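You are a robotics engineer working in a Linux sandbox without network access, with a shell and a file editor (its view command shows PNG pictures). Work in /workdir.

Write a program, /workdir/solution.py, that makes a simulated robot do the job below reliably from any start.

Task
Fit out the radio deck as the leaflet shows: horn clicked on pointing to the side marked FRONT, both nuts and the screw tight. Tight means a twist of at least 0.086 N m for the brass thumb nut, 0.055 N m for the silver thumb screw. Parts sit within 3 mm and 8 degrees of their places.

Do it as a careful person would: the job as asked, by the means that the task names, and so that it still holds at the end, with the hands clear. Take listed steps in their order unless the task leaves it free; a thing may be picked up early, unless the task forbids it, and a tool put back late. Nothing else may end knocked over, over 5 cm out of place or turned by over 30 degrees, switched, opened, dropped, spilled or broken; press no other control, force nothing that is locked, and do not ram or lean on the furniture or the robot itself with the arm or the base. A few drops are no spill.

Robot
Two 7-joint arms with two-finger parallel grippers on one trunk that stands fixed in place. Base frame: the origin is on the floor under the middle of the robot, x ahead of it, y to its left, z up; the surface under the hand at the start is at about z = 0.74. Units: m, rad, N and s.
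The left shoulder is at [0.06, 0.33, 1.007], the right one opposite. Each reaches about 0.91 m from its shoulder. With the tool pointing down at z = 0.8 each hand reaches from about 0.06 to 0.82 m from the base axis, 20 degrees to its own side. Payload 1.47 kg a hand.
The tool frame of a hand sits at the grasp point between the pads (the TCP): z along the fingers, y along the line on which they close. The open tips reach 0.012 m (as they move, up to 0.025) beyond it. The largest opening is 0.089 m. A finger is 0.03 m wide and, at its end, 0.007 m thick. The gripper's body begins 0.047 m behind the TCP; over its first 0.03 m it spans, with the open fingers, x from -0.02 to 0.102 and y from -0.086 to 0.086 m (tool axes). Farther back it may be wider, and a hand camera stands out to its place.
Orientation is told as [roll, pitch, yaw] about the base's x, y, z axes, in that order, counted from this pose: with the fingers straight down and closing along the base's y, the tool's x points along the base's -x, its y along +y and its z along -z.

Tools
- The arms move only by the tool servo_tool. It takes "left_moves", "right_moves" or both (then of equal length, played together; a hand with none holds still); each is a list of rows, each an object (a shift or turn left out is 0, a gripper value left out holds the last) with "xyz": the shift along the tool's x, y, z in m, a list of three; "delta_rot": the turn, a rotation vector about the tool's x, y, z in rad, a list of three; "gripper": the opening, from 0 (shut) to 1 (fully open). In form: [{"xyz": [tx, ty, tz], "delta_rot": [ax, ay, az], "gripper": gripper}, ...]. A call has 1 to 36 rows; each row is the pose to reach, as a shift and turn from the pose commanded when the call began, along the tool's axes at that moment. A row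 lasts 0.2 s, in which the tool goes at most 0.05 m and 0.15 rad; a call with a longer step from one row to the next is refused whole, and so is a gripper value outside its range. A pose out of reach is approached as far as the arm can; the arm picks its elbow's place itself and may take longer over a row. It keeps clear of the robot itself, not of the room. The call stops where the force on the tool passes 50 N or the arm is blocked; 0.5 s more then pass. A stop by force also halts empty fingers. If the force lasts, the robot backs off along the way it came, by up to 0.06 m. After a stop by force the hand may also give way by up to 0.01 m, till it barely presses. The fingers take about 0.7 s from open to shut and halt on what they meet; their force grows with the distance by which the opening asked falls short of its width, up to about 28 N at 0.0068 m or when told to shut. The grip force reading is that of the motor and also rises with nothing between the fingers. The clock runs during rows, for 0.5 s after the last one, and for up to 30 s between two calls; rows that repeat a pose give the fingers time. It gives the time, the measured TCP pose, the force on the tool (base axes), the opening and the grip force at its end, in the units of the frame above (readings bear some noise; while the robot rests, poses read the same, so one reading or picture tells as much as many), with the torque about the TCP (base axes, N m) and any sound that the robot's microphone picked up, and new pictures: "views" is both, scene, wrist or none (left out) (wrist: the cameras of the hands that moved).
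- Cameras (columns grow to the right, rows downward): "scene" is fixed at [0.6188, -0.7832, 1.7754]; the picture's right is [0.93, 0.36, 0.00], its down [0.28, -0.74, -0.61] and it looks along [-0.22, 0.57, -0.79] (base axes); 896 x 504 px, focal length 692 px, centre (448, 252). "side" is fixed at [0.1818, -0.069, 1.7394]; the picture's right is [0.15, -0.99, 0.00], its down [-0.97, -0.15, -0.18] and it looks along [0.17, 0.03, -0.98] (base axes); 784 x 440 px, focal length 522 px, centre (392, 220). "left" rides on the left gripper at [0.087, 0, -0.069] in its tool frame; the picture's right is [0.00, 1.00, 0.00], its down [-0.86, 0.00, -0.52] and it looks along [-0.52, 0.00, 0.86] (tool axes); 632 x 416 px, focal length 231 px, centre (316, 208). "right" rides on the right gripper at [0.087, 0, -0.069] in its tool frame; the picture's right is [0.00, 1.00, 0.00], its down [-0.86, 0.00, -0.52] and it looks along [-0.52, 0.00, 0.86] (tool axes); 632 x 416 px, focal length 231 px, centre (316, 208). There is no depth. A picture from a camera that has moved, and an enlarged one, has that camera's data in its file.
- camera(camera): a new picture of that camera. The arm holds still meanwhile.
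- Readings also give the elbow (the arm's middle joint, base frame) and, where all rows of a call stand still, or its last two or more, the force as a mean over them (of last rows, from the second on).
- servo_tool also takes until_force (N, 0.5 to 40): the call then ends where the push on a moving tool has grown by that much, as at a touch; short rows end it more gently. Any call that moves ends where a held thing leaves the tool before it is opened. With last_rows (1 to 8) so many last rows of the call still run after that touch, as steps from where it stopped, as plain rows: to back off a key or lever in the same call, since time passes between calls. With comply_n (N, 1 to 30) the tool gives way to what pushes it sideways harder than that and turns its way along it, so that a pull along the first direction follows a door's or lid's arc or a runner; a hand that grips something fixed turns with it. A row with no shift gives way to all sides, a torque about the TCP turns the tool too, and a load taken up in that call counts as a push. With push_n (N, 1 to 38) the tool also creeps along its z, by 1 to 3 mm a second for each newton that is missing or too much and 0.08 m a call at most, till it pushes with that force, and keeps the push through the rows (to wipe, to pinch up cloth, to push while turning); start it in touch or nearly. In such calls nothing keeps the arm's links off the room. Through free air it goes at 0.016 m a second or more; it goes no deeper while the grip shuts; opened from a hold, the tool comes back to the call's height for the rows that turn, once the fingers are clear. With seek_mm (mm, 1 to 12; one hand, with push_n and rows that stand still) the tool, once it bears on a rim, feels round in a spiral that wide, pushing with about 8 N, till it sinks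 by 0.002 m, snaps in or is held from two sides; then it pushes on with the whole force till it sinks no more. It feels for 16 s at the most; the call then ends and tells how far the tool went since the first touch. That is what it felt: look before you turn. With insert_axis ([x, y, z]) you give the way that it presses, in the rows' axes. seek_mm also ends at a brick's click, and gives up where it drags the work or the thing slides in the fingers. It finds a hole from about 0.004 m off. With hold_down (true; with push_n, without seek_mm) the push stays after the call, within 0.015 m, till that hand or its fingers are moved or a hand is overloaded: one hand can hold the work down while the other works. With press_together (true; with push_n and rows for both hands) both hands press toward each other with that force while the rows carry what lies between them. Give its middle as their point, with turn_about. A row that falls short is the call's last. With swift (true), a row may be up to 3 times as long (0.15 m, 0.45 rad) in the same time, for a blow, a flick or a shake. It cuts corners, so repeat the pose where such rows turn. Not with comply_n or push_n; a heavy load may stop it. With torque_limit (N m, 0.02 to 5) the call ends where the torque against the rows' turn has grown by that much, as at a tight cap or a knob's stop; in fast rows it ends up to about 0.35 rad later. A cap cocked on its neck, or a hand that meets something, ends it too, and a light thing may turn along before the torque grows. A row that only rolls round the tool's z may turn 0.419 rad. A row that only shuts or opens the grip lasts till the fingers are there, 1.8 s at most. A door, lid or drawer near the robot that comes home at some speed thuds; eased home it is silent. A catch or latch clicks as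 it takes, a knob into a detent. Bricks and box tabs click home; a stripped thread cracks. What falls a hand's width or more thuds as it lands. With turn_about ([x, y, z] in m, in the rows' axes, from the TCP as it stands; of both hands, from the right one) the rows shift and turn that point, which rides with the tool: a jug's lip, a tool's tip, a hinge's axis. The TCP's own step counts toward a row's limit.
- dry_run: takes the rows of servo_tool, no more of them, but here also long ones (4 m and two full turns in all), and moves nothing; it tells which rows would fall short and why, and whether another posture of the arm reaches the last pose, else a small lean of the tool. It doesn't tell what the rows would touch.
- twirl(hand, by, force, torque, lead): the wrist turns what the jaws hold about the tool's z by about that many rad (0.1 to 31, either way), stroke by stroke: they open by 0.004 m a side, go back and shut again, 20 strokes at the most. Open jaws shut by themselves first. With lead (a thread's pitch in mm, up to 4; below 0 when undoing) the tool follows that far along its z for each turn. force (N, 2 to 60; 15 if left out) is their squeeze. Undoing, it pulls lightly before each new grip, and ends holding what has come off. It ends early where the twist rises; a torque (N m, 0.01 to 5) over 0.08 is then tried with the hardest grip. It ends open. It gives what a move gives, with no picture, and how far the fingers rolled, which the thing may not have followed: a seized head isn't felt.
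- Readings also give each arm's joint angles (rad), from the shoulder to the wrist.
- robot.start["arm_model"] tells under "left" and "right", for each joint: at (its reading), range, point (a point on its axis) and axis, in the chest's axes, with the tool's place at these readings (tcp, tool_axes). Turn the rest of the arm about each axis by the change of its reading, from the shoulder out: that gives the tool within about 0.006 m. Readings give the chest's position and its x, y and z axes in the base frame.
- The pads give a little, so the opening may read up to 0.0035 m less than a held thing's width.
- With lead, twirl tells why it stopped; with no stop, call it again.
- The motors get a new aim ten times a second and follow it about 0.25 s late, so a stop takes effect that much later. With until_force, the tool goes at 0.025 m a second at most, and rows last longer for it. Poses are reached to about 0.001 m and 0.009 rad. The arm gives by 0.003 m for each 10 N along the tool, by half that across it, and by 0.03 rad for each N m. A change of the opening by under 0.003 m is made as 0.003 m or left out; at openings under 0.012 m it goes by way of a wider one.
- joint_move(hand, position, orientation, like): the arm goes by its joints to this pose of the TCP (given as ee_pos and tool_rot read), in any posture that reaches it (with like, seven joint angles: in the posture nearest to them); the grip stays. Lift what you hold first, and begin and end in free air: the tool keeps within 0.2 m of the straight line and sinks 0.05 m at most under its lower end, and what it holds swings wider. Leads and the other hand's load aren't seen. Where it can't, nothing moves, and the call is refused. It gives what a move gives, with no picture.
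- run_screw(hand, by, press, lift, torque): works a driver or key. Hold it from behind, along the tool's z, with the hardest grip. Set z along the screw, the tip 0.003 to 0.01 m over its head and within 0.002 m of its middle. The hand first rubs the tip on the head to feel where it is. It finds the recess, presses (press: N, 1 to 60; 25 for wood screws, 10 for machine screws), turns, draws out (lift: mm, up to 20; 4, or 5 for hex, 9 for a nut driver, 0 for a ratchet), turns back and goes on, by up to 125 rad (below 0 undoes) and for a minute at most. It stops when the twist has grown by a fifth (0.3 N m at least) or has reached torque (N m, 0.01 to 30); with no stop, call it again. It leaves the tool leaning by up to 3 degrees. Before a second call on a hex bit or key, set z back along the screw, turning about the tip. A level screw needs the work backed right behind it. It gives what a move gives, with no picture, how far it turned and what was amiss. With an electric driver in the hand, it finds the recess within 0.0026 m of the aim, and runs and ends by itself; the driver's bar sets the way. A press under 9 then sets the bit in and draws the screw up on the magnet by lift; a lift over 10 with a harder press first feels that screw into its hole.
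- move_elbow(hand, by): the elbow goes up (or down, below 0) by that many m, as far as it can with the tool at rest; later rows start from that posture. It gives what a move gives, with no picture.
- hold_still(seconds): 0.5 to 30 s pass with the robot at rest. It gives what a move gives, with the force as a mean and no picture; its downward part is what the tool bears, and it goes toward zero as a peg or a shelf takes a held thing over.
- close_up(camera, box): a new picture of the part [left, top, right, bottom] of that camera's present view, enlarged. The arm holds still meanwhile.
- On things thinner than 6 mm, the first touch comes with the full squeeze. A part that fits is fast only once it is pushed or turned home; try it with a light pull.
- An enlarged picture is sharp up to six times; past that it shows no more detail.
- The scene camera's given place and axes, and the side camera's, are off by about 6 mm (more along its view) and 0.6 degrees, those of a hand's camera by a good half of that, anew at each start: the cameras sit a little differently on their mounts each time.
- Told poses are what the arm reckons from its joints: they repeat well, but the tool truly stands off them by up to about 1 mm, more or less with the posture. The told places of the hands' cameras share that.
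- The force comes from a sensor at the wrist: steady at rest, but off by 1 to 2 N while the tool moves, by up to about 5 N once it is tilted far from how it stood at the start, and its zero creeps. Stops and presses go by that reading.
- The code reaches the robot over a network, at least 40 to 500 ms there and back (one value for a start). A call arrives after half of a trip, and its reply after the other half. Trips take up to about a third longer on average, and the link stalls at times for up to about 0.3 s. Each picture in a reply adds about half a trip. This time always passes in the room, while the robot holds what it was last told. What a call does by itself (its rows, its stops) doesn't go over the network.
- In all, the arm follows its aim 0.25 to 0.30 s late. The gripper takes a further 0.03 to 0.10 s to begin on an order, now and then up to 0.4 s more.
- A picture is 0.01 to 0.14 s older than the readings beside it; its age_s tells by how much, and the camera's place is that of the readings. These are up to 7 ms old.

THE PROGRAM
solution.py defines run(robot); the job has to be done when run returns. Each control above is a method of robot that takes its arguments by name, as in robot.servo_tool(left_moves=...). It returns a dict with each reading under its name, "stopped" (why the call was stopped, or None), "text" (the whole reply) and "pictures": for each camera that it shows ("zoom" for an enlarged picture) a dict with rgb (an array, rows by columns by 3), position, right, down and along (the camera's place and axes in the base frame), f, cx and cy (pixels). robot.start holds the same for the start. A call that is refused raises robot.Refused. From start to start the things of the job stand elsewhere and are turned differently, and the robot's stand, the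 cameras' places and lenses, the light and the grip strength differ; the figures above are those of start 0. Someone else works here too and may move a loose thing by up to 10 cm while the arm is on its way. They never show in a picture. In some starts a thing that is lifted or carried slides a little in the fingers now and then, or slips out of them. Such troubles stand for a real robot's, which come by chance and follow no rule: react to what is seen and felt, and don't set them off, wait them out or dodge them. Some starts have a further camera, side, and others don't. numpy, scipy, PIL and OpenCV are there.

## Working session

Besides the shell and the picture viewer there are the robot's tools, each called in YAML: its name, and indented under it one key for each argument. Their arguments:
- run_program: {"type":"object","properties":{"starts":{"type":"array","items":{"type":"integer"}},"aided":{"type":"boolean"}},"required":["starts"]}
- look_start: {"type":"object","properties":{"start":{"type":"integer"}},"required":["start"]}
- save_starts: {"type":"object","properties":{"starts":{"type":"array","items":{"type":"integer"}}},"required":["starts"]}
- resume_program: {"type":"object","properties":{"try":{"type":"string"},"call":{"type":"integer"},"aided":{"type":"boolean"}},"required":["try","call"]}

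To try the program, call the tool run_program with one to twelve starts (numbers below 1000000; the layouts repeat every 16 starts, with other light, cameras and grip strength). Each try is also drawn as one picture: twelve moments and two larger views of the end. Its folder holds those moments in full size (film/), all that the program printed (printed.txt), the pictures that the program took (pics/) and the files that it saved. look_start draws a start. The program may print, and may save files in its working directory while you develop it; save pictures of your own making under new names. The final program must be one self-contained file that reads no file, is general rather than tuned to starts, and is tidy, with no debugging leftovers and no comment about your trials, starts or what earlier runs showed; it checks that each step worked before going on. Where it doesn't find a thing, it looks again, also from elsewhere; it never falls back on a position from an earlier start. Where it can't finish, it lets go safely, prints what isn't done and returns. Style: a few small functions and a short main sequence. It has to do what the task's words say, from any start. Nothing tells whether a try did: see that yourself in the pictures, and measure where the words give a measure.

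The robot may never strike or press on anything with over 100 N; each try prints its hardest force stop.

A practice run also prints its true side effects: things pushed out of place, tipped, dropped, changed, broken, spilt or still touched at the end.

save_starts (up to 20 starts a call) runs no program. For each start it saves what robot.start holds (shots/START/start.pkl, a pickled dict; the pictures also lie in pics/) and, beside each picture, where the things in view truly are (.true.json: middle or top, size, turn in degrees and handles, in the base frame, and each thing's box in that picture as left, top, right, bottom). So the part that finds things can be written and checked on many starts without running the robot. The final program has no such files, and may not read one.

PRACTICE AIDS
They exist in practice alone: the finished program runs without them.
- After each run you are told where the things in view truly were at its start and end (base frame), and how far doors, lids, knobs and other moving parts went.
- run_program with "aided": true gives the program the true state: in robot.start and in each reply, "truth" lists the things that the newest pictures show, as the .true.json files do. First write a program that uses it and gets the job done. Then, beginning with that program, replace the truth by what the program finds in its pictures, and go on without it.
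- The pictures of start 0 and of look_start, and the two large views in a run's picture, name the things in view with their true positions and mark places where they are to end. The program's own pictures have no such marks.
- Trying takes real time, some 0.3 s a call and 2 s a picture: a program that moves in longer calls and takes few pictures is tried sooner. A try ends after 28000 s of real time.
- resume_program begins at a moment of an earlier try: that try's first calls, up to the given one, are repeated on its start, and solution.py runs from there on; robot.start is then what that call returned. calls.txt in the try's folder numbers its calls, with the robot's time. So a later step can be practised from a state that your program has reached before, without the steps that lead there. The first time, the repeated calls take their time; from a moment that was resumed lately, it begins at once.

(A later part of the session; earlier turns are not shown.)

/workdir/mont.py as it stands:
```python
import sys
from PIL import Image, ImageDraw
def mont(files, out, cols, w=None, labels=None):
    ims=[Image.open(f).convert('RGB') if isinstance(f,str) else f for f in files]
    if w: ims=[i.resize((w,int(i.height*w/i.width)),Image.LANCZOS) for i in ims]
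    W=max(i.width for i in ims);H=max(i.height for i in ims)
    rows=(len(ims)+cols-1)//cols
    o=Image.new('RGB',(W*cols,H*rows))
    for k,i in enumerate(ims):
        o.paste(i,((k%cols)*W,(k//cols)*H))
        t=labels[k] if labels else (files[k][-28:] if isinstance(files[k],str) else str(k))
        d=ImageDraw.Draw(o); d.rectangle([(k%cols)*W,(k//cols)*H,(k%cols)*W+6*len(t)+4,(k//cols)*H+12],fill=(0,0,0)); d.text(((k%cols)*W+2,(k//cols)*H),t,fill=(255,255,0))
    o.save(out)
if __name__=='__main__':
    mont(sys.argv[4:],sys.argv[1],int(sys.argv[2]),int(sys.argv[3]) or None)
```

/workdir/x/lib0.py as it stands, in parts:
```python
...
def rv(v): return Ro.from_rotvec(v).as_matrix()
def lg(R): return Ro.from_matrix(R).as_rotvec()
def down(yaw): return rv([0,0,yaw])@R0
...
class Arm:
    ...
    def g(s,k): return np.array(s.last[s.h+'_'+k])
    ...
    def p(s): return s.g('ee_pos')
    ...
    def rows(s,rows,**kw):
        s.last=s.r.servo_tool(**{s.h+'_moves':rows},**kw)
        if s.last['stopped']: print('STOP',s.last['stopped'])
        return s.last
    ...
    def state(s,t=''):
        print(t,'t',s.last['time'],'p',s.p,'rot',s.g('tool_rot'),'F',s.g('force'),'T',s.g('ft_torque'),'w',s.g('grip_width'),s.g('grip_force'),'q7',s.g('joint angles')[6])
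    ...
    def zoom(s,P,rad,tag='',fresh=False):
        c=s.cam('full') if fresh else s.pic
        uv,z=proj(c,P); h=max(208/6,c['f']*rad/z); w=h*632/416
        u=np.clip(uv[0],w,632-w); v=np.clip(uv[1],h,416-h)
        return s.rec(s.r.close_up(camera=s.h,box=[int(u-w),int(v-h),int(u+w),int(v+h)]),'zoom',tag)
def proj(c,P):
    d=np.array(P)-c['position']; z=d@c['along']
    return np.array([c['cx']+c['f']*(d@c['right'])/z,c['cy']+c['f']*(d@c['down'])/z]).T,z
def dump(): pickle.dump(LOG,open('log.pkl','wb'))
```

View /workdir/v/a.png

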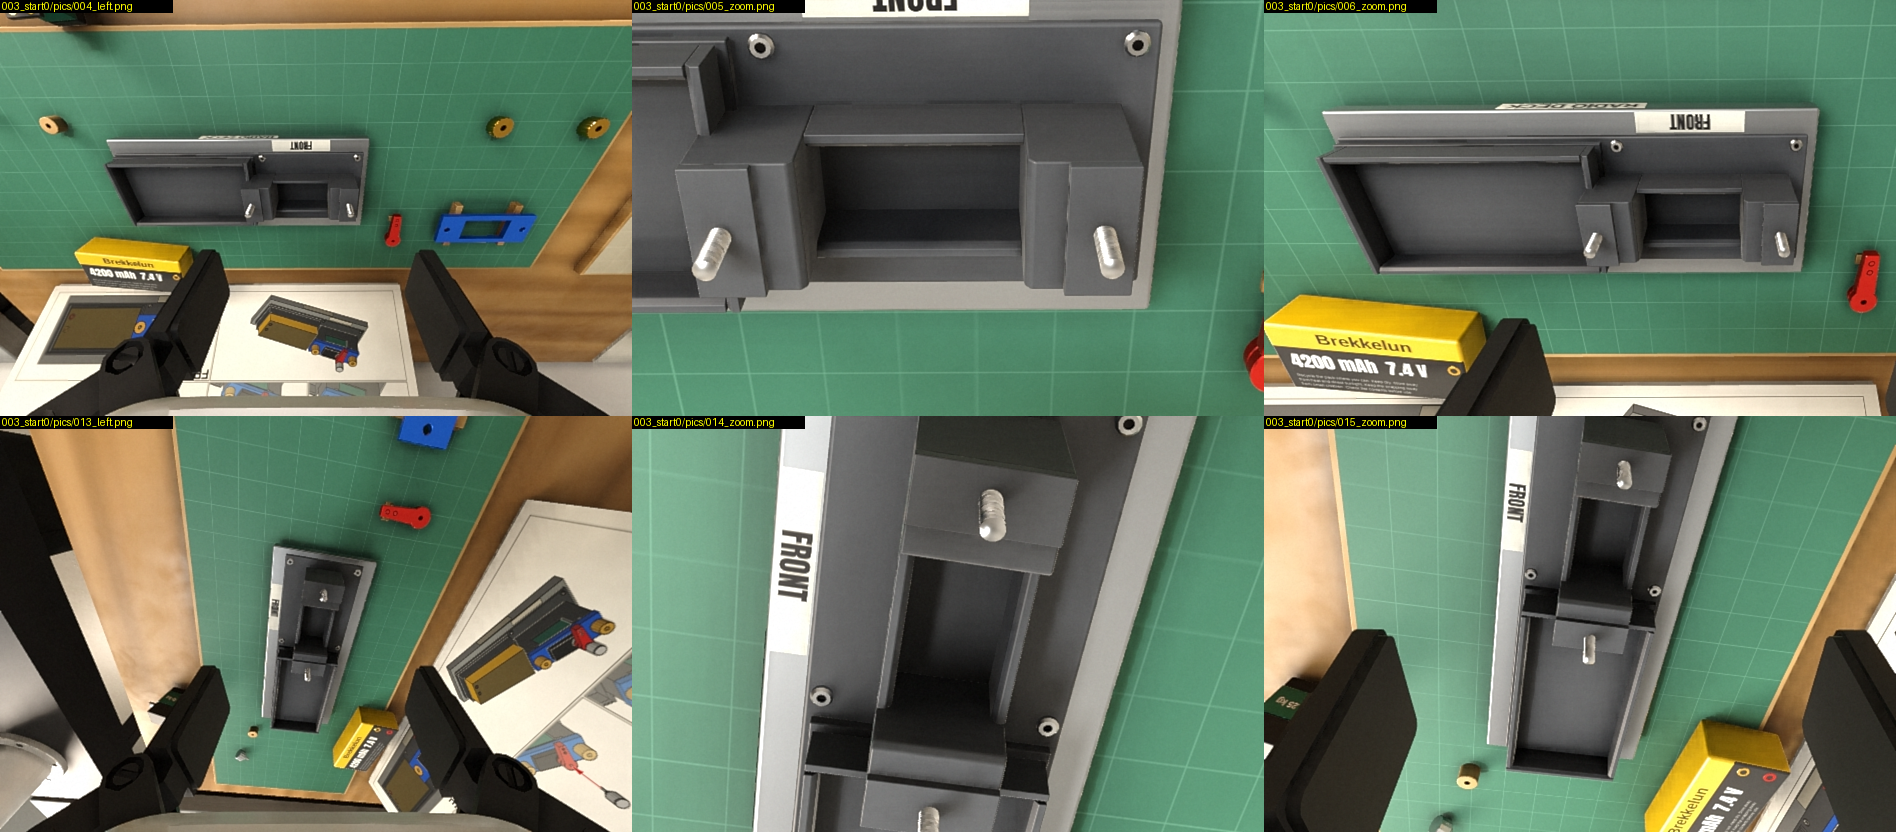

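```bash
cd /workdir; cat >> x/lib0.py <<'E'
def yaw_of(a):
    R=a.R; y=np.arctan2(-R[0,1],R[1,1]); q7=a.g('joint angles')[6]
    sh=np.array([0.06,0.33 if a.h=='left' else -0.33]); az=np.arctan2(*(a.p[:2]-sh)[::-1])
    est=az+(q7+np.pi)*(1 if a.h=='left' else -1)
    return y+2*np.pi*np.round((est-y)/2/np.pi)
def goy(a,p,yaw,lean=(0,0,0),**kw):
    y0=yaw_of(a); p0=a.p; Rs=a.R; l0=lg(Rs@down(y0).T); p=np.array(p,float); lean=np.array(lean,float)
    n=int(max(1,np.ceil(np.linalg.norm(p-p0)/0.04),np.ceil((abs(yaw-y0)+np.linalg.norm(lean-l0))/0.14)))
    T=[(p0+(p-p0)*k/n, rv(l0+(lean-l0)*k/n)@down(y0+(yaw-y0)*k/n)) for k in range(1,n+1)]
    while T:
        part,T=T[:20],T[20:]
        p0,Rs=a.p,a.R
        a.rows([dict(xyz=(Rs.T@(q-p0)).tolist(),delta_rot=lg(Rs.T@R).tolist()) for q,R in part],**kw)
def truth(robot,name):
    return [t for t in robot.start['truth'] if name in t['name']] if isinstance(robot.start['truth'],list) else [t for t in robot.start['truth']['things'] if name in t['name']]
E
cat > x/e1.py <<'E'
def run(robot):
    L=Arm(robot,'left');Rr=Arm(robot,'right')
    goy(Rr,[0.30,-0.55,1.0],-1.0)
    goy(L,[0.41,-0.05,0.90],0)
    yaws=[0,1.0,2.0,3.14,4.2,5.2]
    for yaw in yaws:
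        goy(L,[0.41,-0.05,0.86],yaw); L.state()
        c=L.cam('full'); print(L.R.T@(c['position']-L.p), L.R.T@c['along'],L.R.T@c['right'])
        L.zoom([0.41,-0.045,0.785],0.04,'well')
        L.zoom([0.41,-0.135,0.77],0.06,'tray')
    for yaw in yaws[::-1][1:]:
        goy(L,[0.42,0.08,0.84],yaw+0.3); L.state()
        c=L.cam('full')
        L.zoom([0.455,0.116,0.76],0.042,'clamp')
        L.zoom([0.461,0.035,0.754],0.02,'horn')
        L.zoom([0.365,0.115,0.754],0.02,'nut')
    goy(L,[0.251,-0.126,0.90],0)
    for yaw in [-0.7,0.3,1.3,2.29,3.3,3.86]:
        goy(L,[0.251,-0.126,0.83],yaw); L.state()
        c=L.cam('full')
        L.zoom([0.251,-0.126,0.765],0.032,'servo')
    goy(L,[0.35,-0.22,0.87],3.86)
    for yaw in [3.86,2.6,1.3,0]:
        goy(L,[0.35,-0.22,0.82],yaw); L.state()
        c=L.cam('full')
        L.zoom([0.345,-0.245,0.756],0.02,'screw')
        L.zoom([0.36,-0.24,0.755],0.02,'holder')
    for b in range(1):
        for cam in ('scene','side'):
            r=robot.camera(camera=cam); c=r['pictures'][cam]; uv,z=proj(c,L.p+[0,0,0.05]); h=c['f']*0.11/z
            H,W=c['rgb'].shape[:2]
            try: robot.close_up(camera=cam,box=[int(max(0,uv[0]-h)),int(max(0,uv[1]-h)),int(min(W,uv[0]+h)),int(min(H,uv[1]+h))])
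            except Exception as e: print(e)
    dump()
E
cat x/lib0.py x/e1.py > solution.py
```

```text
(no output)
```

run_program:
  starts: [7]
  aided: true

```text
start 7: the program ran to its end; ended at 68 s after 92 calls; force stops 0; side effects: none; picture: runs/004_start7/film.png
truly, at the start (base frame, m): new steering servo middle [0.251, -0.126, 0.762], turned 131.0 degrees; blue servo clamp middle [0.455, 0.116, 0.76], turned -90.0 degrees; yellow hard pack middle [0.393, -0.395, 0.762], turned 150.0 degrees; brass thumb nut middle [0.365, 0.17, 0.754], turned -90.0 degrees; brass thumb nut middle [0.365, 0.115, 0.754], turned -90.0 degrees; red servo horn middle [0.461, 0.035, 0.754], turned -90.0 degrees; silver thumb screw middle [0.345, -0.245, 0.756], turned -169.0 degrees; radio deck leaflet middle [0.639, -0.102, 0.873], turned -90.0 degrees; radio deck middle [0.41, -0.1, 0.778], turned -90.0 degrees; green parts board middle [0.41, -0.1, 0.749], turned -90.0 degrees
truly, at the end (base frame, m): new steering servo middle [0.251, -0.126, 0.762], turned 131.0 degrees; blue servo clamp middle [0.455, 0.116, 0.76], turned -90.0 degrees; yellow hard pack middle [0.393, -0.395, 0.762], turned 150.0 degrees; brass thumb nut middle [0.365, 0.17, 0.754], turned -90.0 degrees; brass thumb nut middle [0.365, 0.115, 0.754], turned -90.0 degrees; red servo horn middle [0.461, 0.035, 0.754], turned -90.0 degrees; silver thumb screw middle [0.359, -0.313, 0.756], turned -28.0 degrees; radio deck middle [0.41, -0.1, 0.778], turned -90.0 degrees; green parts board middle [0.41, -0.1, 0.749], turned -90.0 degrees; radio deck leaflet middle [0.639, -0.102, 0.873], turned -90.0 degrees
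] [-0.5173  0.0004  0.8558] [-0.0012  1.     -0.001 ]
 t 19.7 p [ 0.41 -0.05  0.86] rot [-0.002  0.     3.138] F [ 0.1  0.3 -0.1] T [-0.04  0.02  0.  ] w 0.0888 0.0 q7 0.756
[ 0.0874 -0.0001 -0.0691] [-0.518  -0.      0.8554] [0.0006 1.     0.0004]
 t 22.2 p [ 0.4099 -0.0505  0.8602] rot [ 0.    -0.004 -2.082] F [ 0.3 -0.3  0.1] T [0.04 0.05 0.  ] w 0.0888 0.0 q7 1.765
[ 0.0869  0.0007 -0.0689] [-0.5163 -0.0019  0.8564] [-0.0007  1.      0.0017]
 t 24.9 p [ 0.4095 -0.0492  0.8601] rot [ 0.    -0.002 -1.087] F [ 0.3  0.1 -0.2] T [-0.02  0.04  0.  ] w 0.0888 0.1 q7 2.724
[ 0.0861  0.0006 -0.0689] [-0.5164  0.0008  0.8563] [ 0.001   1.     -0.0003]
 t 26.9 p [0.4194 0.0795 0.8401] rot [ 0.004  0.002 -1.782] F [ 0.4 -0.4 -0.2] T [0.04 0.06 0.  ] w 0.0888 0.1 q7 1.908
 t 29.6 p [0.4205 0.0804 0.8401] rot [-0.001 -0.002 -2.843] F [ 0.1  0.2 -0.5] T [-0.04  0.01  0.  ] w 0.0888 0.2 q7 0.853
 t 32.8 p [0.4204 0.0802 0.8398] rot [-0.003  0.     2.302] F [ 0.2 -0.1 -0.1] T [0.   0.01 0.  ] w 0.0888 0.1 q7 -0.267
 t 35.6 p [0.4201 0.08   0.8406] rot [0.003 0.004 1.3  ] F [ 0.1 -0.1 -0.1] T [0.01 0.01 0.  ] w 0.0888 0.1 q7 -1.285
 t 38.3 p [0.42   0.08   0.8398] rot [0.002 0.002 0.295] F [0.5 0.  0. ] T [-0.01  0.07  0.  ] w 0.0888 0.1 q7 -2.276
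 t 42.7 p [ 0.2511 -0.1255  0.8301] rot [-0.007  0.002 -0.704] F [-0.2 -0.4 -0.3] T [ 0.05 -0.03  0.02] w 0.0888 0.0 q7 -2.679
 t 45.4 p [ 0.2509 -0.1265  0.8309] rot [ 0.    -0.002  0.306] F [ 0.4 -0.2 -0.3] T [0.04 0.06 0.  ] w 0.0888 0.0 q7 -1.702
 t 47.9 p [ 0.2514 -0.1265  0.8295] rot [ 0.    -0.002  1.295] F [-0.1  0.1 -0.3] T [-0.02 -0.02  0.  ] w 0.0888 0.1 q7 -0.744
 t 50.4 p [ 0.2512 -0.1248  0.8302] rot [0.    0.003 2.29 ] F [0.7 0.2 0. ] T [-0.04  0.1   0.  ] w 0.0888 0.0 q7 0.209
 t 52.9 p [ 0.2508 -0.1265  0.8294] rot [ 0.    -0.002 -2.981] F [ 0.2  0.3 -0.2] T [-0.04  0.03  0.02] w 0.0888 0.0 q7 1.166
 t 54.5 p [ 0.2506 -0.1264  0.8306] rot [-0.002 -0.002 -2.422] F [ 0.3 -0.4 -0.3] T [0.04 0.03 0.01] w 0.0888 0.0 q7 1.682
 t 57.5 p [ 0.3493 -0.2207  0.8199] rot [ 0.002  0.004 -2.424] F [ 0.4  0.4 -0.1] T [-0.05  0.05  0.  ] w 0.0888 0.0 q7 1.56
 t 60.6 p [ 0.3501 -0.2202  0.8211] rot [0.    0.    2.599] F [ 0.4 -0.1 -0.1] T [-0.01  0.04  0.  ] w 0.0888 0.0 q7 0.403
 t 63.6 p [ 0.3499 -0.2193  0.8193] rot [-0.002  0.003  1.295] F [ 0.1  0.3 -0.7] T [-0.04  0.    0.  ] w 0.0888 0.1 q7 -0.789
 t 66.7 p [ 0.3499 -0.2201  0.8204] rot [0.    0.004 0.004] F [ 0.2 -0.5 -0.1] T [ 0.06  0.02 -0.01] w 0.0888 0.0 q7 -1.969
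```

```bash
cd /workdir; cat > x/m.py <<'E'
import pickle,sys
sys.path.insert(0,'/workdir')
from mont import mont
from PIL import Image
L=pickle.load(open(sys.argv[1]+'/log.pkl','rb'))
ix=[i for i,p in enumerate(L) if p['tag'] in sys.argv[2].split(',')]
mont([Image.fromarray(L[i]['rgb']) for i in ix],sys.argv[3],int(sys.argv[4]),int(sys.argv[5]) if len(sys.argv)>5 else None,labels=[f"{i} {L[i]['tag']}" for i in ix])
E
python3 x/m.py runs/004_start7 servo v/a.png 3; python3 x/m.py runs/004_start7 horn,nut v/b.png 4 474; ls runs/004_start7/pics | tail -8
```

```text
100_scene.json
100_scene.png
101_zoom.json
101_zoom.png
102_side.json
102_side.png
103_zoom.json
103_zoom.png
```

View /workdir/v/a.png

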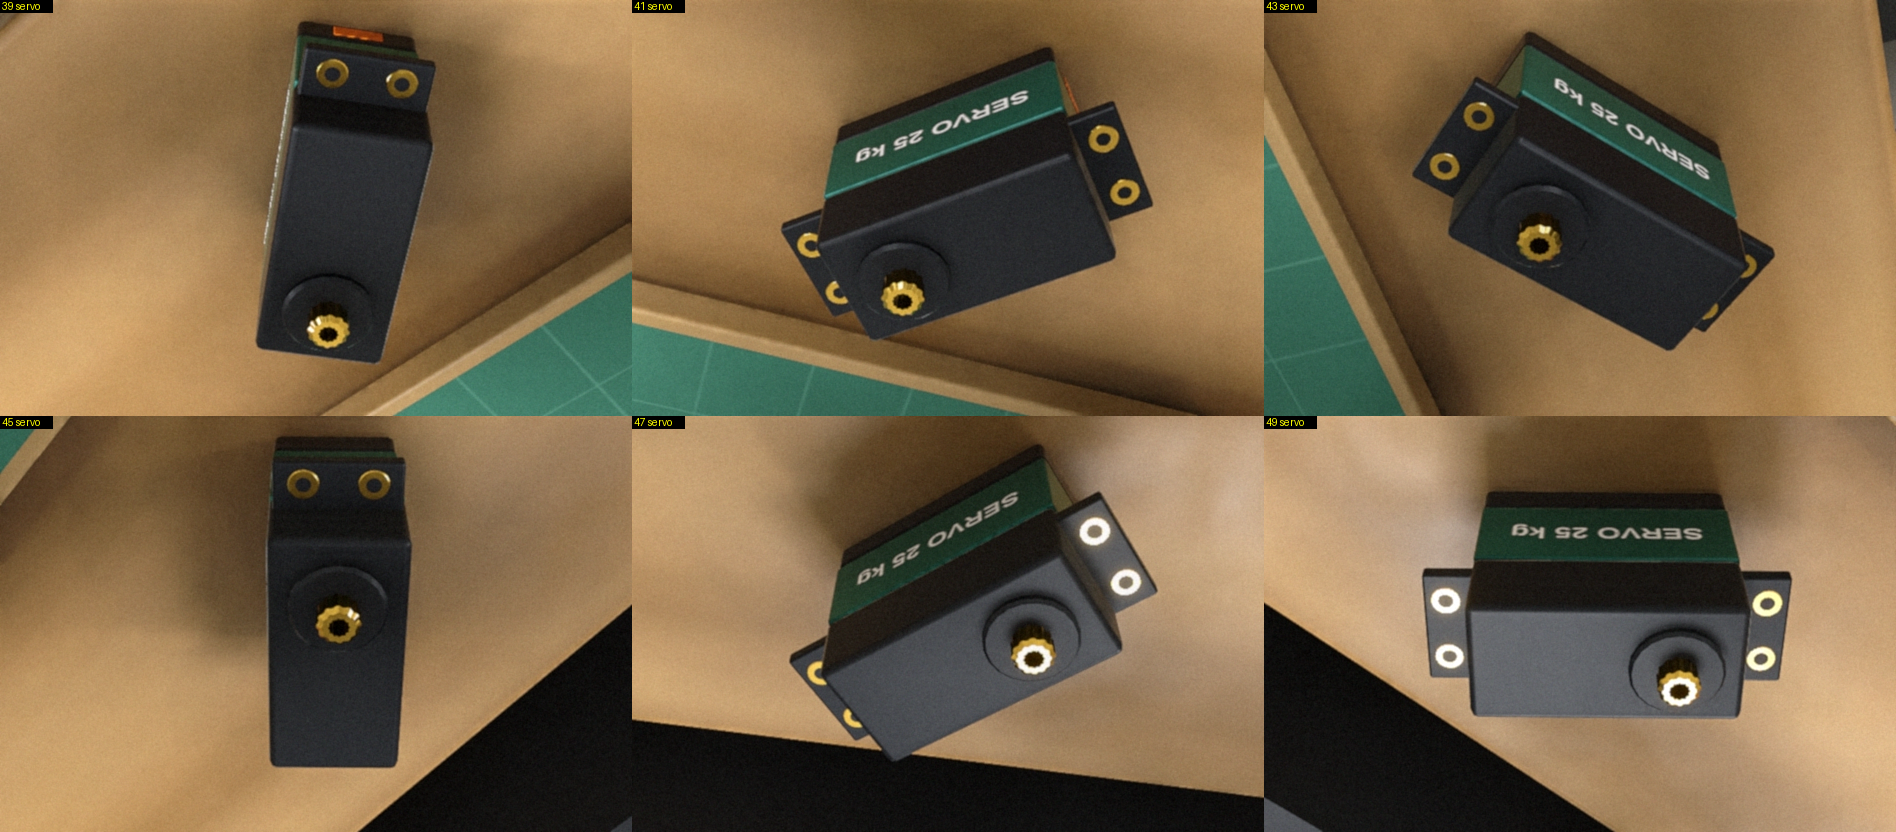

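View /workdir/v/b.png

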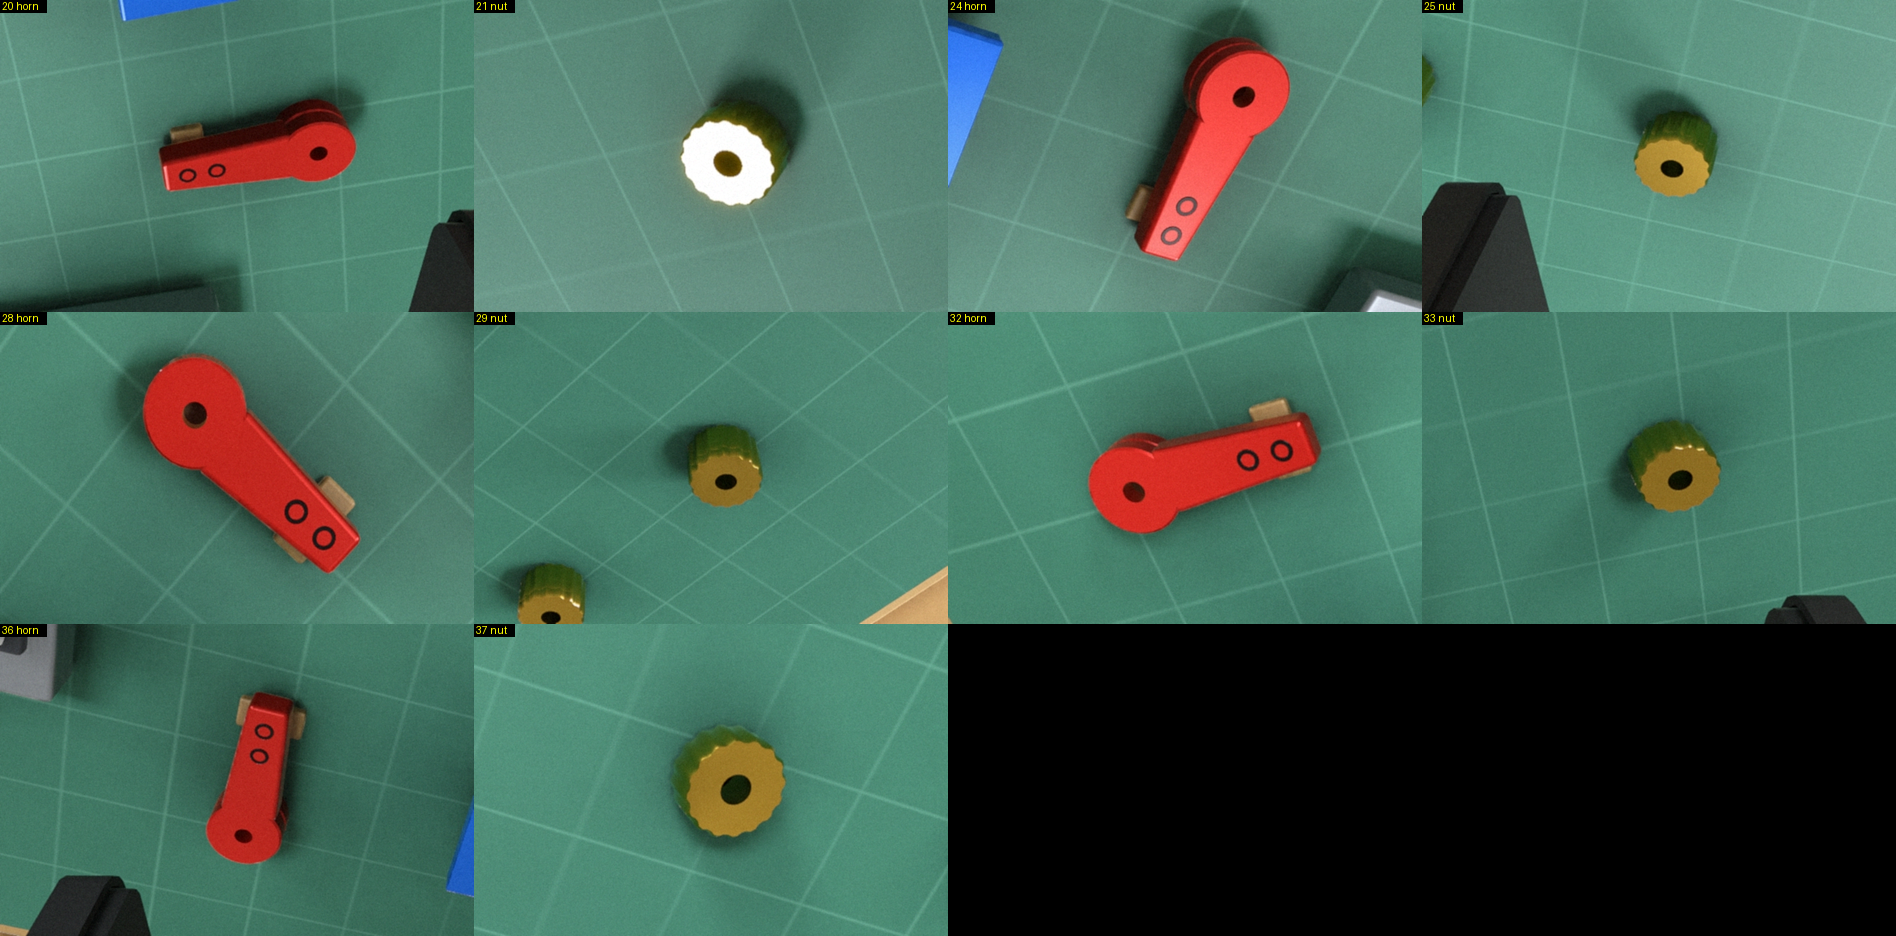

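```bash
cd /workdir; python3 - <<'E'
import pickle
from mont import mont
from PIL import Image
L=pickle.load(open('runs/004_start7/log.pkl','rb'))
print([(i,p['tag']) for i,p in enumerate(L)])
ims=[Image.fromarray(L[i]['rgb']) for i in (19,27,35,52,56,59)]+[Image.open('runs/004_start7/pics/%s_zoom.png'%k) for k in (101,103)]+[Image.fromarray(L[11]['rgb'])]
mont(ims,'v/a.png',3,600)
E
```

```text
[(0, 'full'), (1, 'well'), (2, 'tray'), (3, 'full'), (4, 'well'), (5, 'tray'), (6, 'full'), (7, 'well'), (8, 'tray'), (9, 'full'), (10, 'well'), (11, 'tray'), (12, 'full'), (13, 'well'), (14, 'tray'), (15, 'full'), (16, 'well'), (17, 'tray'), (18, 'full'), (19, 'clamp'), (20, 'horn'), (21, 'nut'), (22, 'full'), (23, 'clamp'), (24, 'horn'), (25, 'nut'), (26, 'full'), (27, 'clamp'), (28, 'horn'), (29, 'nut'), (30, 'full'), (31, 'clamp'), (32, 'horn'), (33, 'nut'), (34, 'full'), (35, 'clamp'), (36, 'horn'), (37, 'nut'), (38, 'full'), (39, 'servo'), (40, 'full'), (41, 'servo'), (42, 'full'), (43, 'servo'), (44, 'full'), (45, 'servo'), (46, 'full'), (47, 'servo'), (48, 'full'), (49, 'servo'), (50, 'full'), (51, 'screw'), (52, 'holder'), (53, 'full'), (54, 'screw'), (55, 'holder'), (56, 'full'), (57, 'screw'), (58, 'holder'), (59, 'full'), (60, 'screw'), (61, 'holder')]
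```

View /workdir/v/a.png

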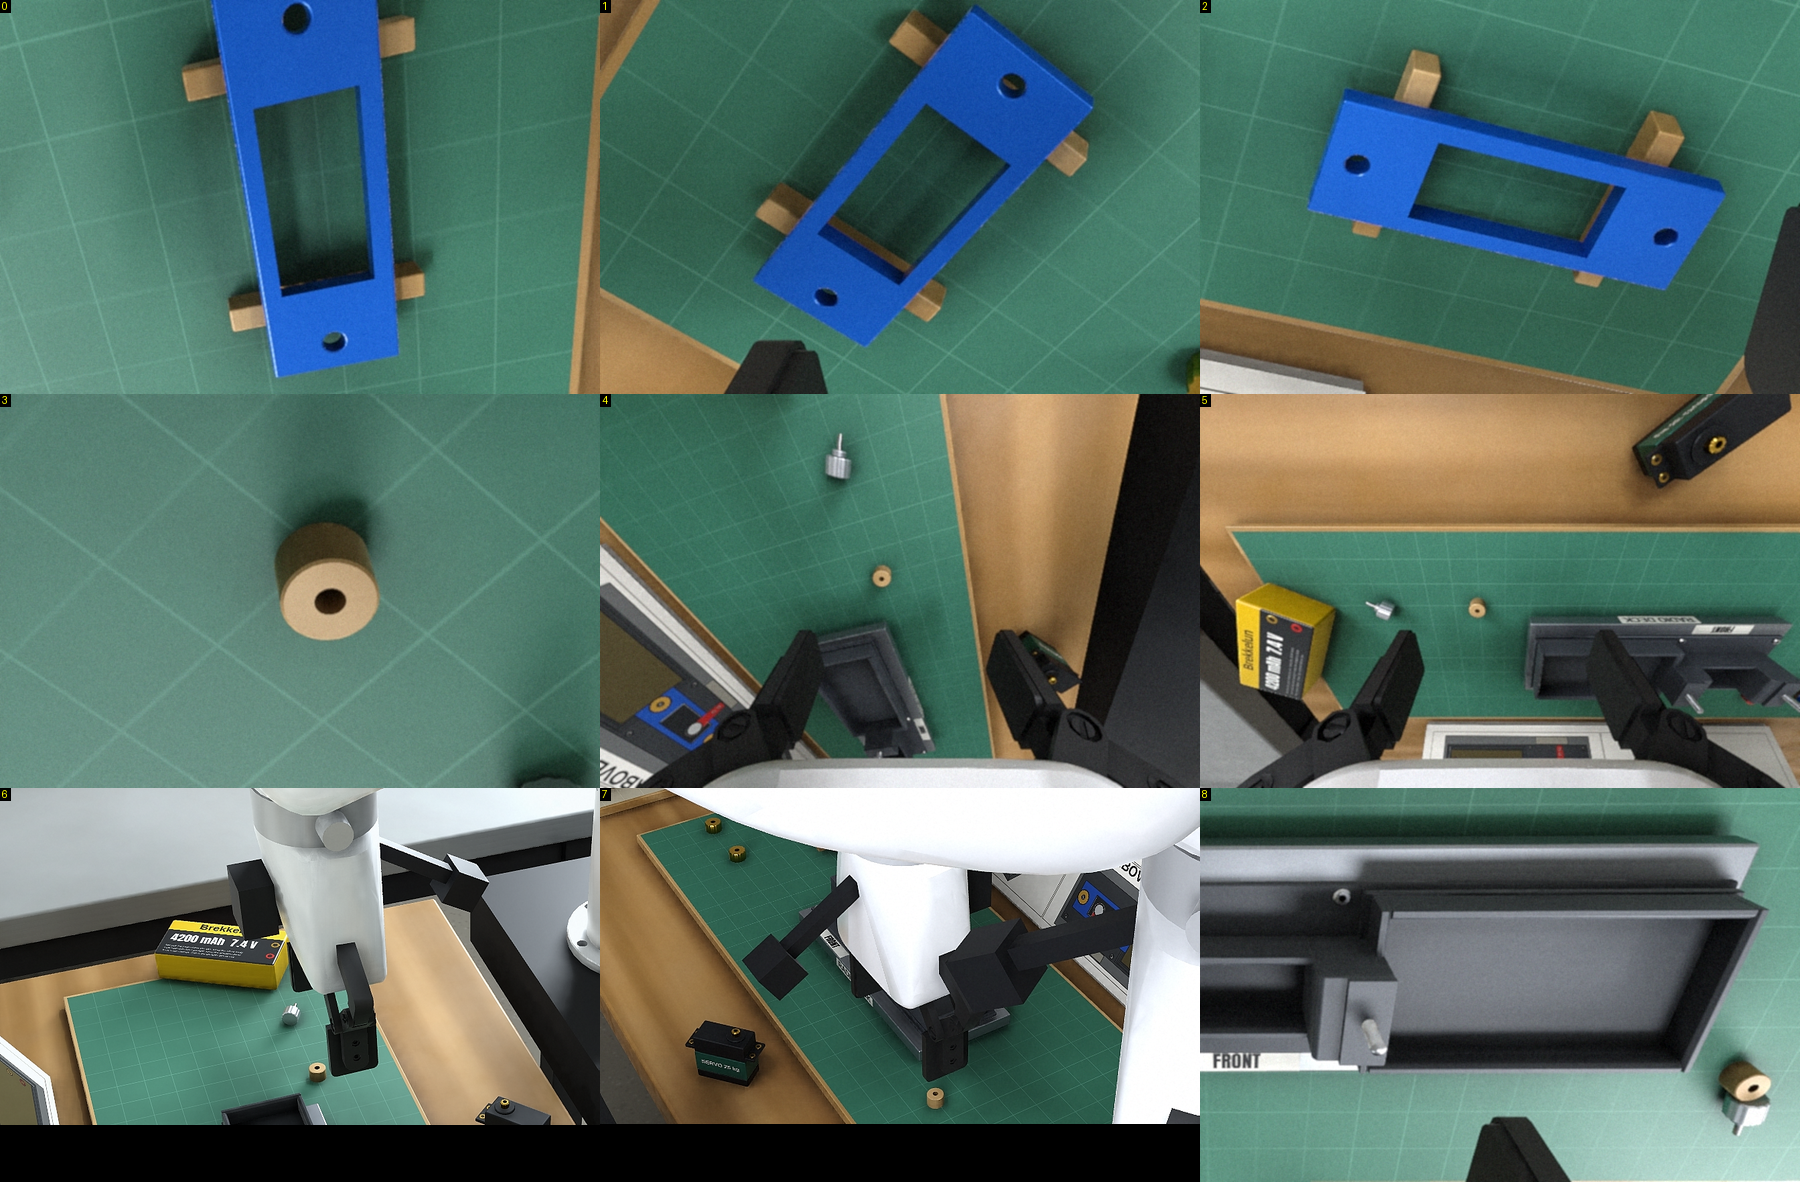

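```bash
cd /workdir; mkdir -p src; cat > src/a_geom.py <<'E'
"""Fits out the radio deck: servo, clamp, two nuts, horn, screw and pack, in the leaflet's order."""
import cv2
import numpy as np
from scipy.spatial.transform import Rotation

MM = 0.001
UP = np.array([0.0, 0.0, 1.0])


# ---------------------------------------------------------------- poses (4 x 4 matrices)

def pose(at=(0, 0, 0), turn=(0, 0, 0)):
    T = np.eye(4)
    T[:3, :3] = Rotation.from_rotvec(turn).as_matrix()
    T[:3, 3] = at
    return T


def flat(x, y, z, yaw):
    return pose((x, y, z), (0, 0, yaw))


def inv(T):
    return np.linalg.inv(T)


def apply(T, points):
    return np.asarray(points, float) @ T[:3, :3].T + T[:3, 3]


def turn_of(T):
    return Rotation.from_matrix(T[:3, :3]).as_rotvec()


def yaw_of(T):
    return np.arctan2(T[1, 0] - T[0, 1], T[0, 0] + T[1, 1])


def tilt_of(T):
    return np.arccos(np.clip(abs(T[2, 2]), 0, 1))


def wrap(angle):
    return (angle + np.pi) % (2 * np.pi) - np.pi


def norm(v):
    return np.linalg.norm(v, axis=-1)


def unit(v):
    return v / (norm(v)[..., None] + 1e-12)


def shifted(T, by):
    return pose(by) @ T


def turned(T, turn, about):
    """T turned by a rotation vector of the base frame about a point."""
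    return pose(about, turn) @ pose(-np.asarray(about)) @ T
E
cat > src/b_shape.py <<'E'


# ---------------------------------------------------------------- shapes (drawn in mm)

class Shape:
    """Edges to look for in pictures, and the convex solids that can hide them."""

    def __init__(self, spacing):
        self.spacing = spacing
        self.points, self.tangents = np.zeros((0, 3)), np.zeros((0, 3))
        self.solids, self.rounds = [], []

    def add(self, points, tangents):
        self.points = np.vstack([self.points, points * MM])
        self.tangents = np.vstack([self.tangents, tangents])

    def count(self, length, least):
        return max(least, int(length / self.spacing))

    def line(self, a, b):
        a, b = np.array(a, float), np.array(b, float)
        n = self.count(norm(b - a), 1)
        self.add(a + np.outer((np.arange(n) + 1) / (n + 1), b - a), np.tile(unit(b - a), (n, 1)))

    def outline(self, corners, z):
        for a, b in zip(corners, np.roll(corners, -1, 0)):
            self.line((*a, z), (*b, z))

    def ring(self, x, y, r, z):
        a = np.linspace(0, 2 * np.pi, self.count(2 * np.pi * r, 16), endpoint=False)
        self.add(np.c_[x + r * np.cos(a), y + r * np.sin(a), z + 0 * a], np.c_[-np.sin(a), np.cos(a), 0 * a])

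    def solid(self, corners, z0, z1):
        sides = unit(np.roll(corners, -1, 0) - corners)
        out = np.c_[sides[:, 1], -sides[:, 0]]
        planes = np.c_[out, 0 * out[:, 0], (out * corners).sum(1) * MM]
        self.solids.append(np.vstack([planes, [0, 0, 1, z1 * MM], [0, 0, -1, -z0 * MM]]))

    def prism(self, corners, z0, z1, foot=True):
        corners = np.array(corners, float)
        self.solid(corners, z0, z1)
        self.outline(corners, z1)
        if foot:
            self.outline(corners, z0)
        for c in corners:
            self.line((*c, z0), (*c, z1))

    def box(self, x0, x1, y0, y1, z0, z1, foot=True):
        self.prism(rectangle(x0, x1, y0, y1), z0, z1, foot)

    def cylinder(self, x, y, r, z0, z1, foot=True, top=True):
        a = np.linspace(0, 2 * np.pi, 20, endpoint=False)
        self.solid(np.c_[x + r * np.cos(a), y + r * np.sin(a)], z0, z1)
        self.rounds.append((x * MM, y * MM, r * MM, np.linspace(z0, z1, self.count(z1 - z0, 2) + 2)[1:-1] * MM))
        for z in [z0] * foot + [z1] * top:
            self.ring(x, y, r, z)

    def edges(self, eye):
        """All edge points and their directions, with the contours of round parts as seen from eye."""
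        points, tangents = [self.points], [self.tangents]
        for x, y, r, zs in self.rounds:
            away = np.arctan2(eye[1] - y, eye[0] - x)
            half = np.arccos(min(1.0, r / np.hypot(eye[1] - y, eye[0] - x)))
            for a in (away - half, away + half):
                points.append(np.c_[x + r * np.cos(a) + 0 * zs, y + r * np.sin(a) + 0 * zs, zs])
                tangents.append(np.tile(UP, (len(zs), 1)))
        return np.vstack(points), np.vstack(tangents)

    def hides(self, eye, points, grow=-0.06 * MM):
        """Which of the points lie behind or inside a solid, seen from eye."""
        hidden = np.zeros(len(points), bool)
        for planes in self.solids:
            gap = planes[:, 3] + grow - points @ planes[:, :3].T
            rate = (eye - points) @ planes[:, :3].T
            t = gap / np.where(abs(rate) < 1e-12, 1e-12, rate)
            enter = np.where(rate <= -1e-12, t, 0).max(1).clip(0)
            leave = np.where(rate > -1e-12, t, 1).min(1)
            hidden |= enter < leave
        return hidden


def rectangle(x0, x1, y0, y1):
    return np.array([(x0, y0), (x1, y0), (x1, y1), (x0, y1)], float)
E
cat > src/d_fit.py <<'E'


# ---------------------------------------------------------------- pictures and edge fitting

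class Picture:
    """An image with its lens and the pose of its camera (x right, y down, z along the view)."""

    def __init__(self, data):
        self.rgb = np.asarray(data["rgb"])
        self.f, self.centre = data["f"], np.array([data["cx"], data["cy"]]) - 0.5
        self.size = np.array(self.rgb.shape[1::-1])
        self.told = pose(data["position"])
        axes = np.array([data["right"], data["down"], data["along"]]).T
        self.told[:3, :3] = Rotation.from_matrix(axes).as_matrix()
        self.camera = self.told
        self.screens = []
        self.smooth = cv2.GaussianBlur(self.rgb.astype(np.float32), (0, 0), 0.9)

    def pixels(self, local):
        return self.f * local[..., :2] / np.maximum(local[..., 2:], 1e-3) + self.centre

    def project(self, points):
        return self.pixels(apply(inv(self.camera), points))

    def inside(self, uv, margin=3):
        return ((uv > margin) & (uv < self.size - 1 - margin)).all(-1)

    def screened(self, points):
        """Which points of the base frame are covered by the hand or by another known thing."""
        hidden = np.zeros(len(points), bool)
        for shape, T, grow in self.screens:
            hidden |= shape.hides(apply(inv(T), self.camera[:3, 3]), apply(inv(T), points), grow)
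        return hidden


def sample(image, uv):
    uv = uv.astype(np.float32)
    return cv2.remap(image, uv[..., 0], uv[..., 1], cv2.INTER_LINEAR, borderMode=cv2.BORDER_REPLICATE)


def visible_edges(shape, picture, seen):
    """The shape's edge points in view, with their pixels and normals; seen is its pose in the camera."""
    eye = inv(seen)[:3, 3]
    points, tangents = shape.edges(eye)
    uv = picture.pixels(apply(seen, points))
    along = picture.pixels(apply(seen, points + 0.1 * MM * tangents)) - uv
    keep = picture.inside(uv) & (norm(along) > 0.03 * MM * picture.f / norm(eye))
    keep[keep] = ~shape.hides(eye, points[keep]) & ~picture.screened(apply(picture.camera @ seen, points[keep]))
    return points[keep], uv[keep], unit(along[keep])[:, ::-1] * (1, -1)


def nearest_edges(picture, uv, normals, reach):
    """The offset along each normal (pixels) of the likeliest edge within reach, and its contrast."""
    step = max(0.5, reach / 12)
    offsets = np.arange(-np.ceil(reach / step) - 2, np.ceil(reach / step) + 3) * step
    across = uv[:, None] + offsets[:, None] * normals[:, None]
    side = (normals[:, ::-1] * (1, -1))[:, None] * max(1.5, step)
    profile = sum(sample(picture.smooth, across + k * side) for k in (-1, 0, 1)) / 3
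    slope = norm(profile[:, 2:] - profile[:, :-2]) / (2 * min(step, 1.0))
    before, peak, after = slope[:, :-2], slope[:, 1:-1], slope[:, 2:]
    worth = np.sqrt(peak) * np.exp(-0.7 * (offsets[2:-2] / reach) ** 2) * (peak >= before) * (peak > after)
    best = np.arange(len(uv)), worth.argmax(1)
    bend = np.minimum(before[best] - 2 * peak[best] + after[best], -1e-6)
    fine = np.clip(0.5 * (before[best] - after[best]) / bend, -0.5, 0.5)
    return offsets[2:-2][best[1]] + fine * step, peak[best] * (worth[best] > 0)


def fit_edges(shape, pictures, seen_at, spread, reaches):
    """Finds the unknowns x (zero at first, give or take spread) that lay the shape's edges on the pictures'.

    seen_at(x) gives the shape's pose in each camera; reaches are the search widths in mm, coarse to fine.
    Also returns the share of the edges in view that were found.
    """
    spread = np.array(spread, float)
    x, share = np.zeros(len(spread)), 0.0
    for reach in reaches:
        poses = seen_at(x)
        nudged = [seen_at(x + 1e-6 * e) for e in np.eye(len(x))]
        rows, misses, weights, found = [], [], [], []
        for k, picture in enumerate(pictures):
            points, uv, normals = visible_edges(shape, picture, poses[k])
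            if len(points) < 5:
                continue
            scale = picture.f * MM / np.median(apply(poses[k], points)[:, 2])
            offset, contrast = nearest_edges(picture, uv, normals, max(1.5, reach * scale))
            rows.append(np.array([((picture.pixels(apply(n[k], points)) - uv) * normals).sum(1)
                                  for n in nudged]).T / (1e-6 * scale))
            misses.append(offset / scale)
            weights.append(contrast ** 2 / (contrast ** 2 + 9) * min(1.0, scale / 4) ** 2)
            found.append((contrast > 2) & (abs(offset) < max(0.9, 0.35 * scale)))
        if not rows:
            return x, 0.0
        J, miss, weight = np.vstack(rows), np.concatenate(misses), np.concatenate(weights)
        share, dx = np.concatenate(found).mean(), np.zeros(len(x))
        for _ in range(6):
            w = weight / (1 + ((miss - J @ dx) / (0.3 * reach)) ** 2) / max(0.6, reach) ** 2
            dx = np.linalg.solve((J.T * w) @ J + np.diag(spread ** -2), (J.T * w) @ miss - x / spread ** 2)
        x = x + dx
    return x, share
E
cat > x/dev.py <<'E'
import pickle,sys,glob
sys.path.insert(0,'/workdir')
for f in ('a_geom','b_shape','d_fit'): exec(open(f'/workdir/src/{f}.py').read())
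from mont import mont
from PIL import Image
np.set_printoptions(precision=4,suppress=True,linewidth=200)
def load(run):
    L=pickle.load(open(f'/workdir/runs/{run}/log.pkl','rb')); P=[]
    for d in L:
        p=Picture(d); p.d=d; p.tag=d['tag']; P.append(p)
    return P
def draw(shape,p,T,sc=2,col=(255,0,255),im=None):
    if im is None: im=cv2.resize(p.rgb,None,fx=sc,fy=sc,interpolation=cv2.INTER_CUBIC)
    _,uv,_=visible_edges(shape,p,inv(p.camera)@T)
    for u,v in uv: cv2.circle(im,(int(((u+.5)*sc-.5)*16),int(((v+.5)*sc-.5)*16)),12,col,-1,cv2.LINE_AA,4)
    return im
def rect(p,T,xr,yr,z,res):
    X,Y=np.meshgrid(np.arange(xr[0],xr[1],res),np.arange(yr[1],yr[0],-res))
    return sample(p.rgb,p.project(apply(T,np.stack([X,Y,0*X+z],-1)*MM)))
def tri(ps,uvs,T):
    A=np.zeros((3,3));b=np.zeros(3)
    for p,uv in zip(ps,uvs):
        C=inv(T)@p.camera; d=unit(C[:3,:3]@np.r_[(np.array(uv)-p.centre)/p.f,1]); M=np.eye(3)-np.outer(d,d); A+=M;b+=M@C[:3,3]
    return np.linalg.solve(A,b)/MM
E
cat > x/c1.py <<'E'
exec(open('/workdir/x/dev.py').read())
P=load('004_start7')
D=flat(0.41,-0.1,0.75,-np.pi/2)
mont([Image.fromarray(P[i].rgb) for i in (1,4,7,10,13,16)],'v/a.png',3,labels=[str(i) for i in (1,4,7,10,13,16)])
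E
python3 x/c1.py
```

```text
(no output)
```

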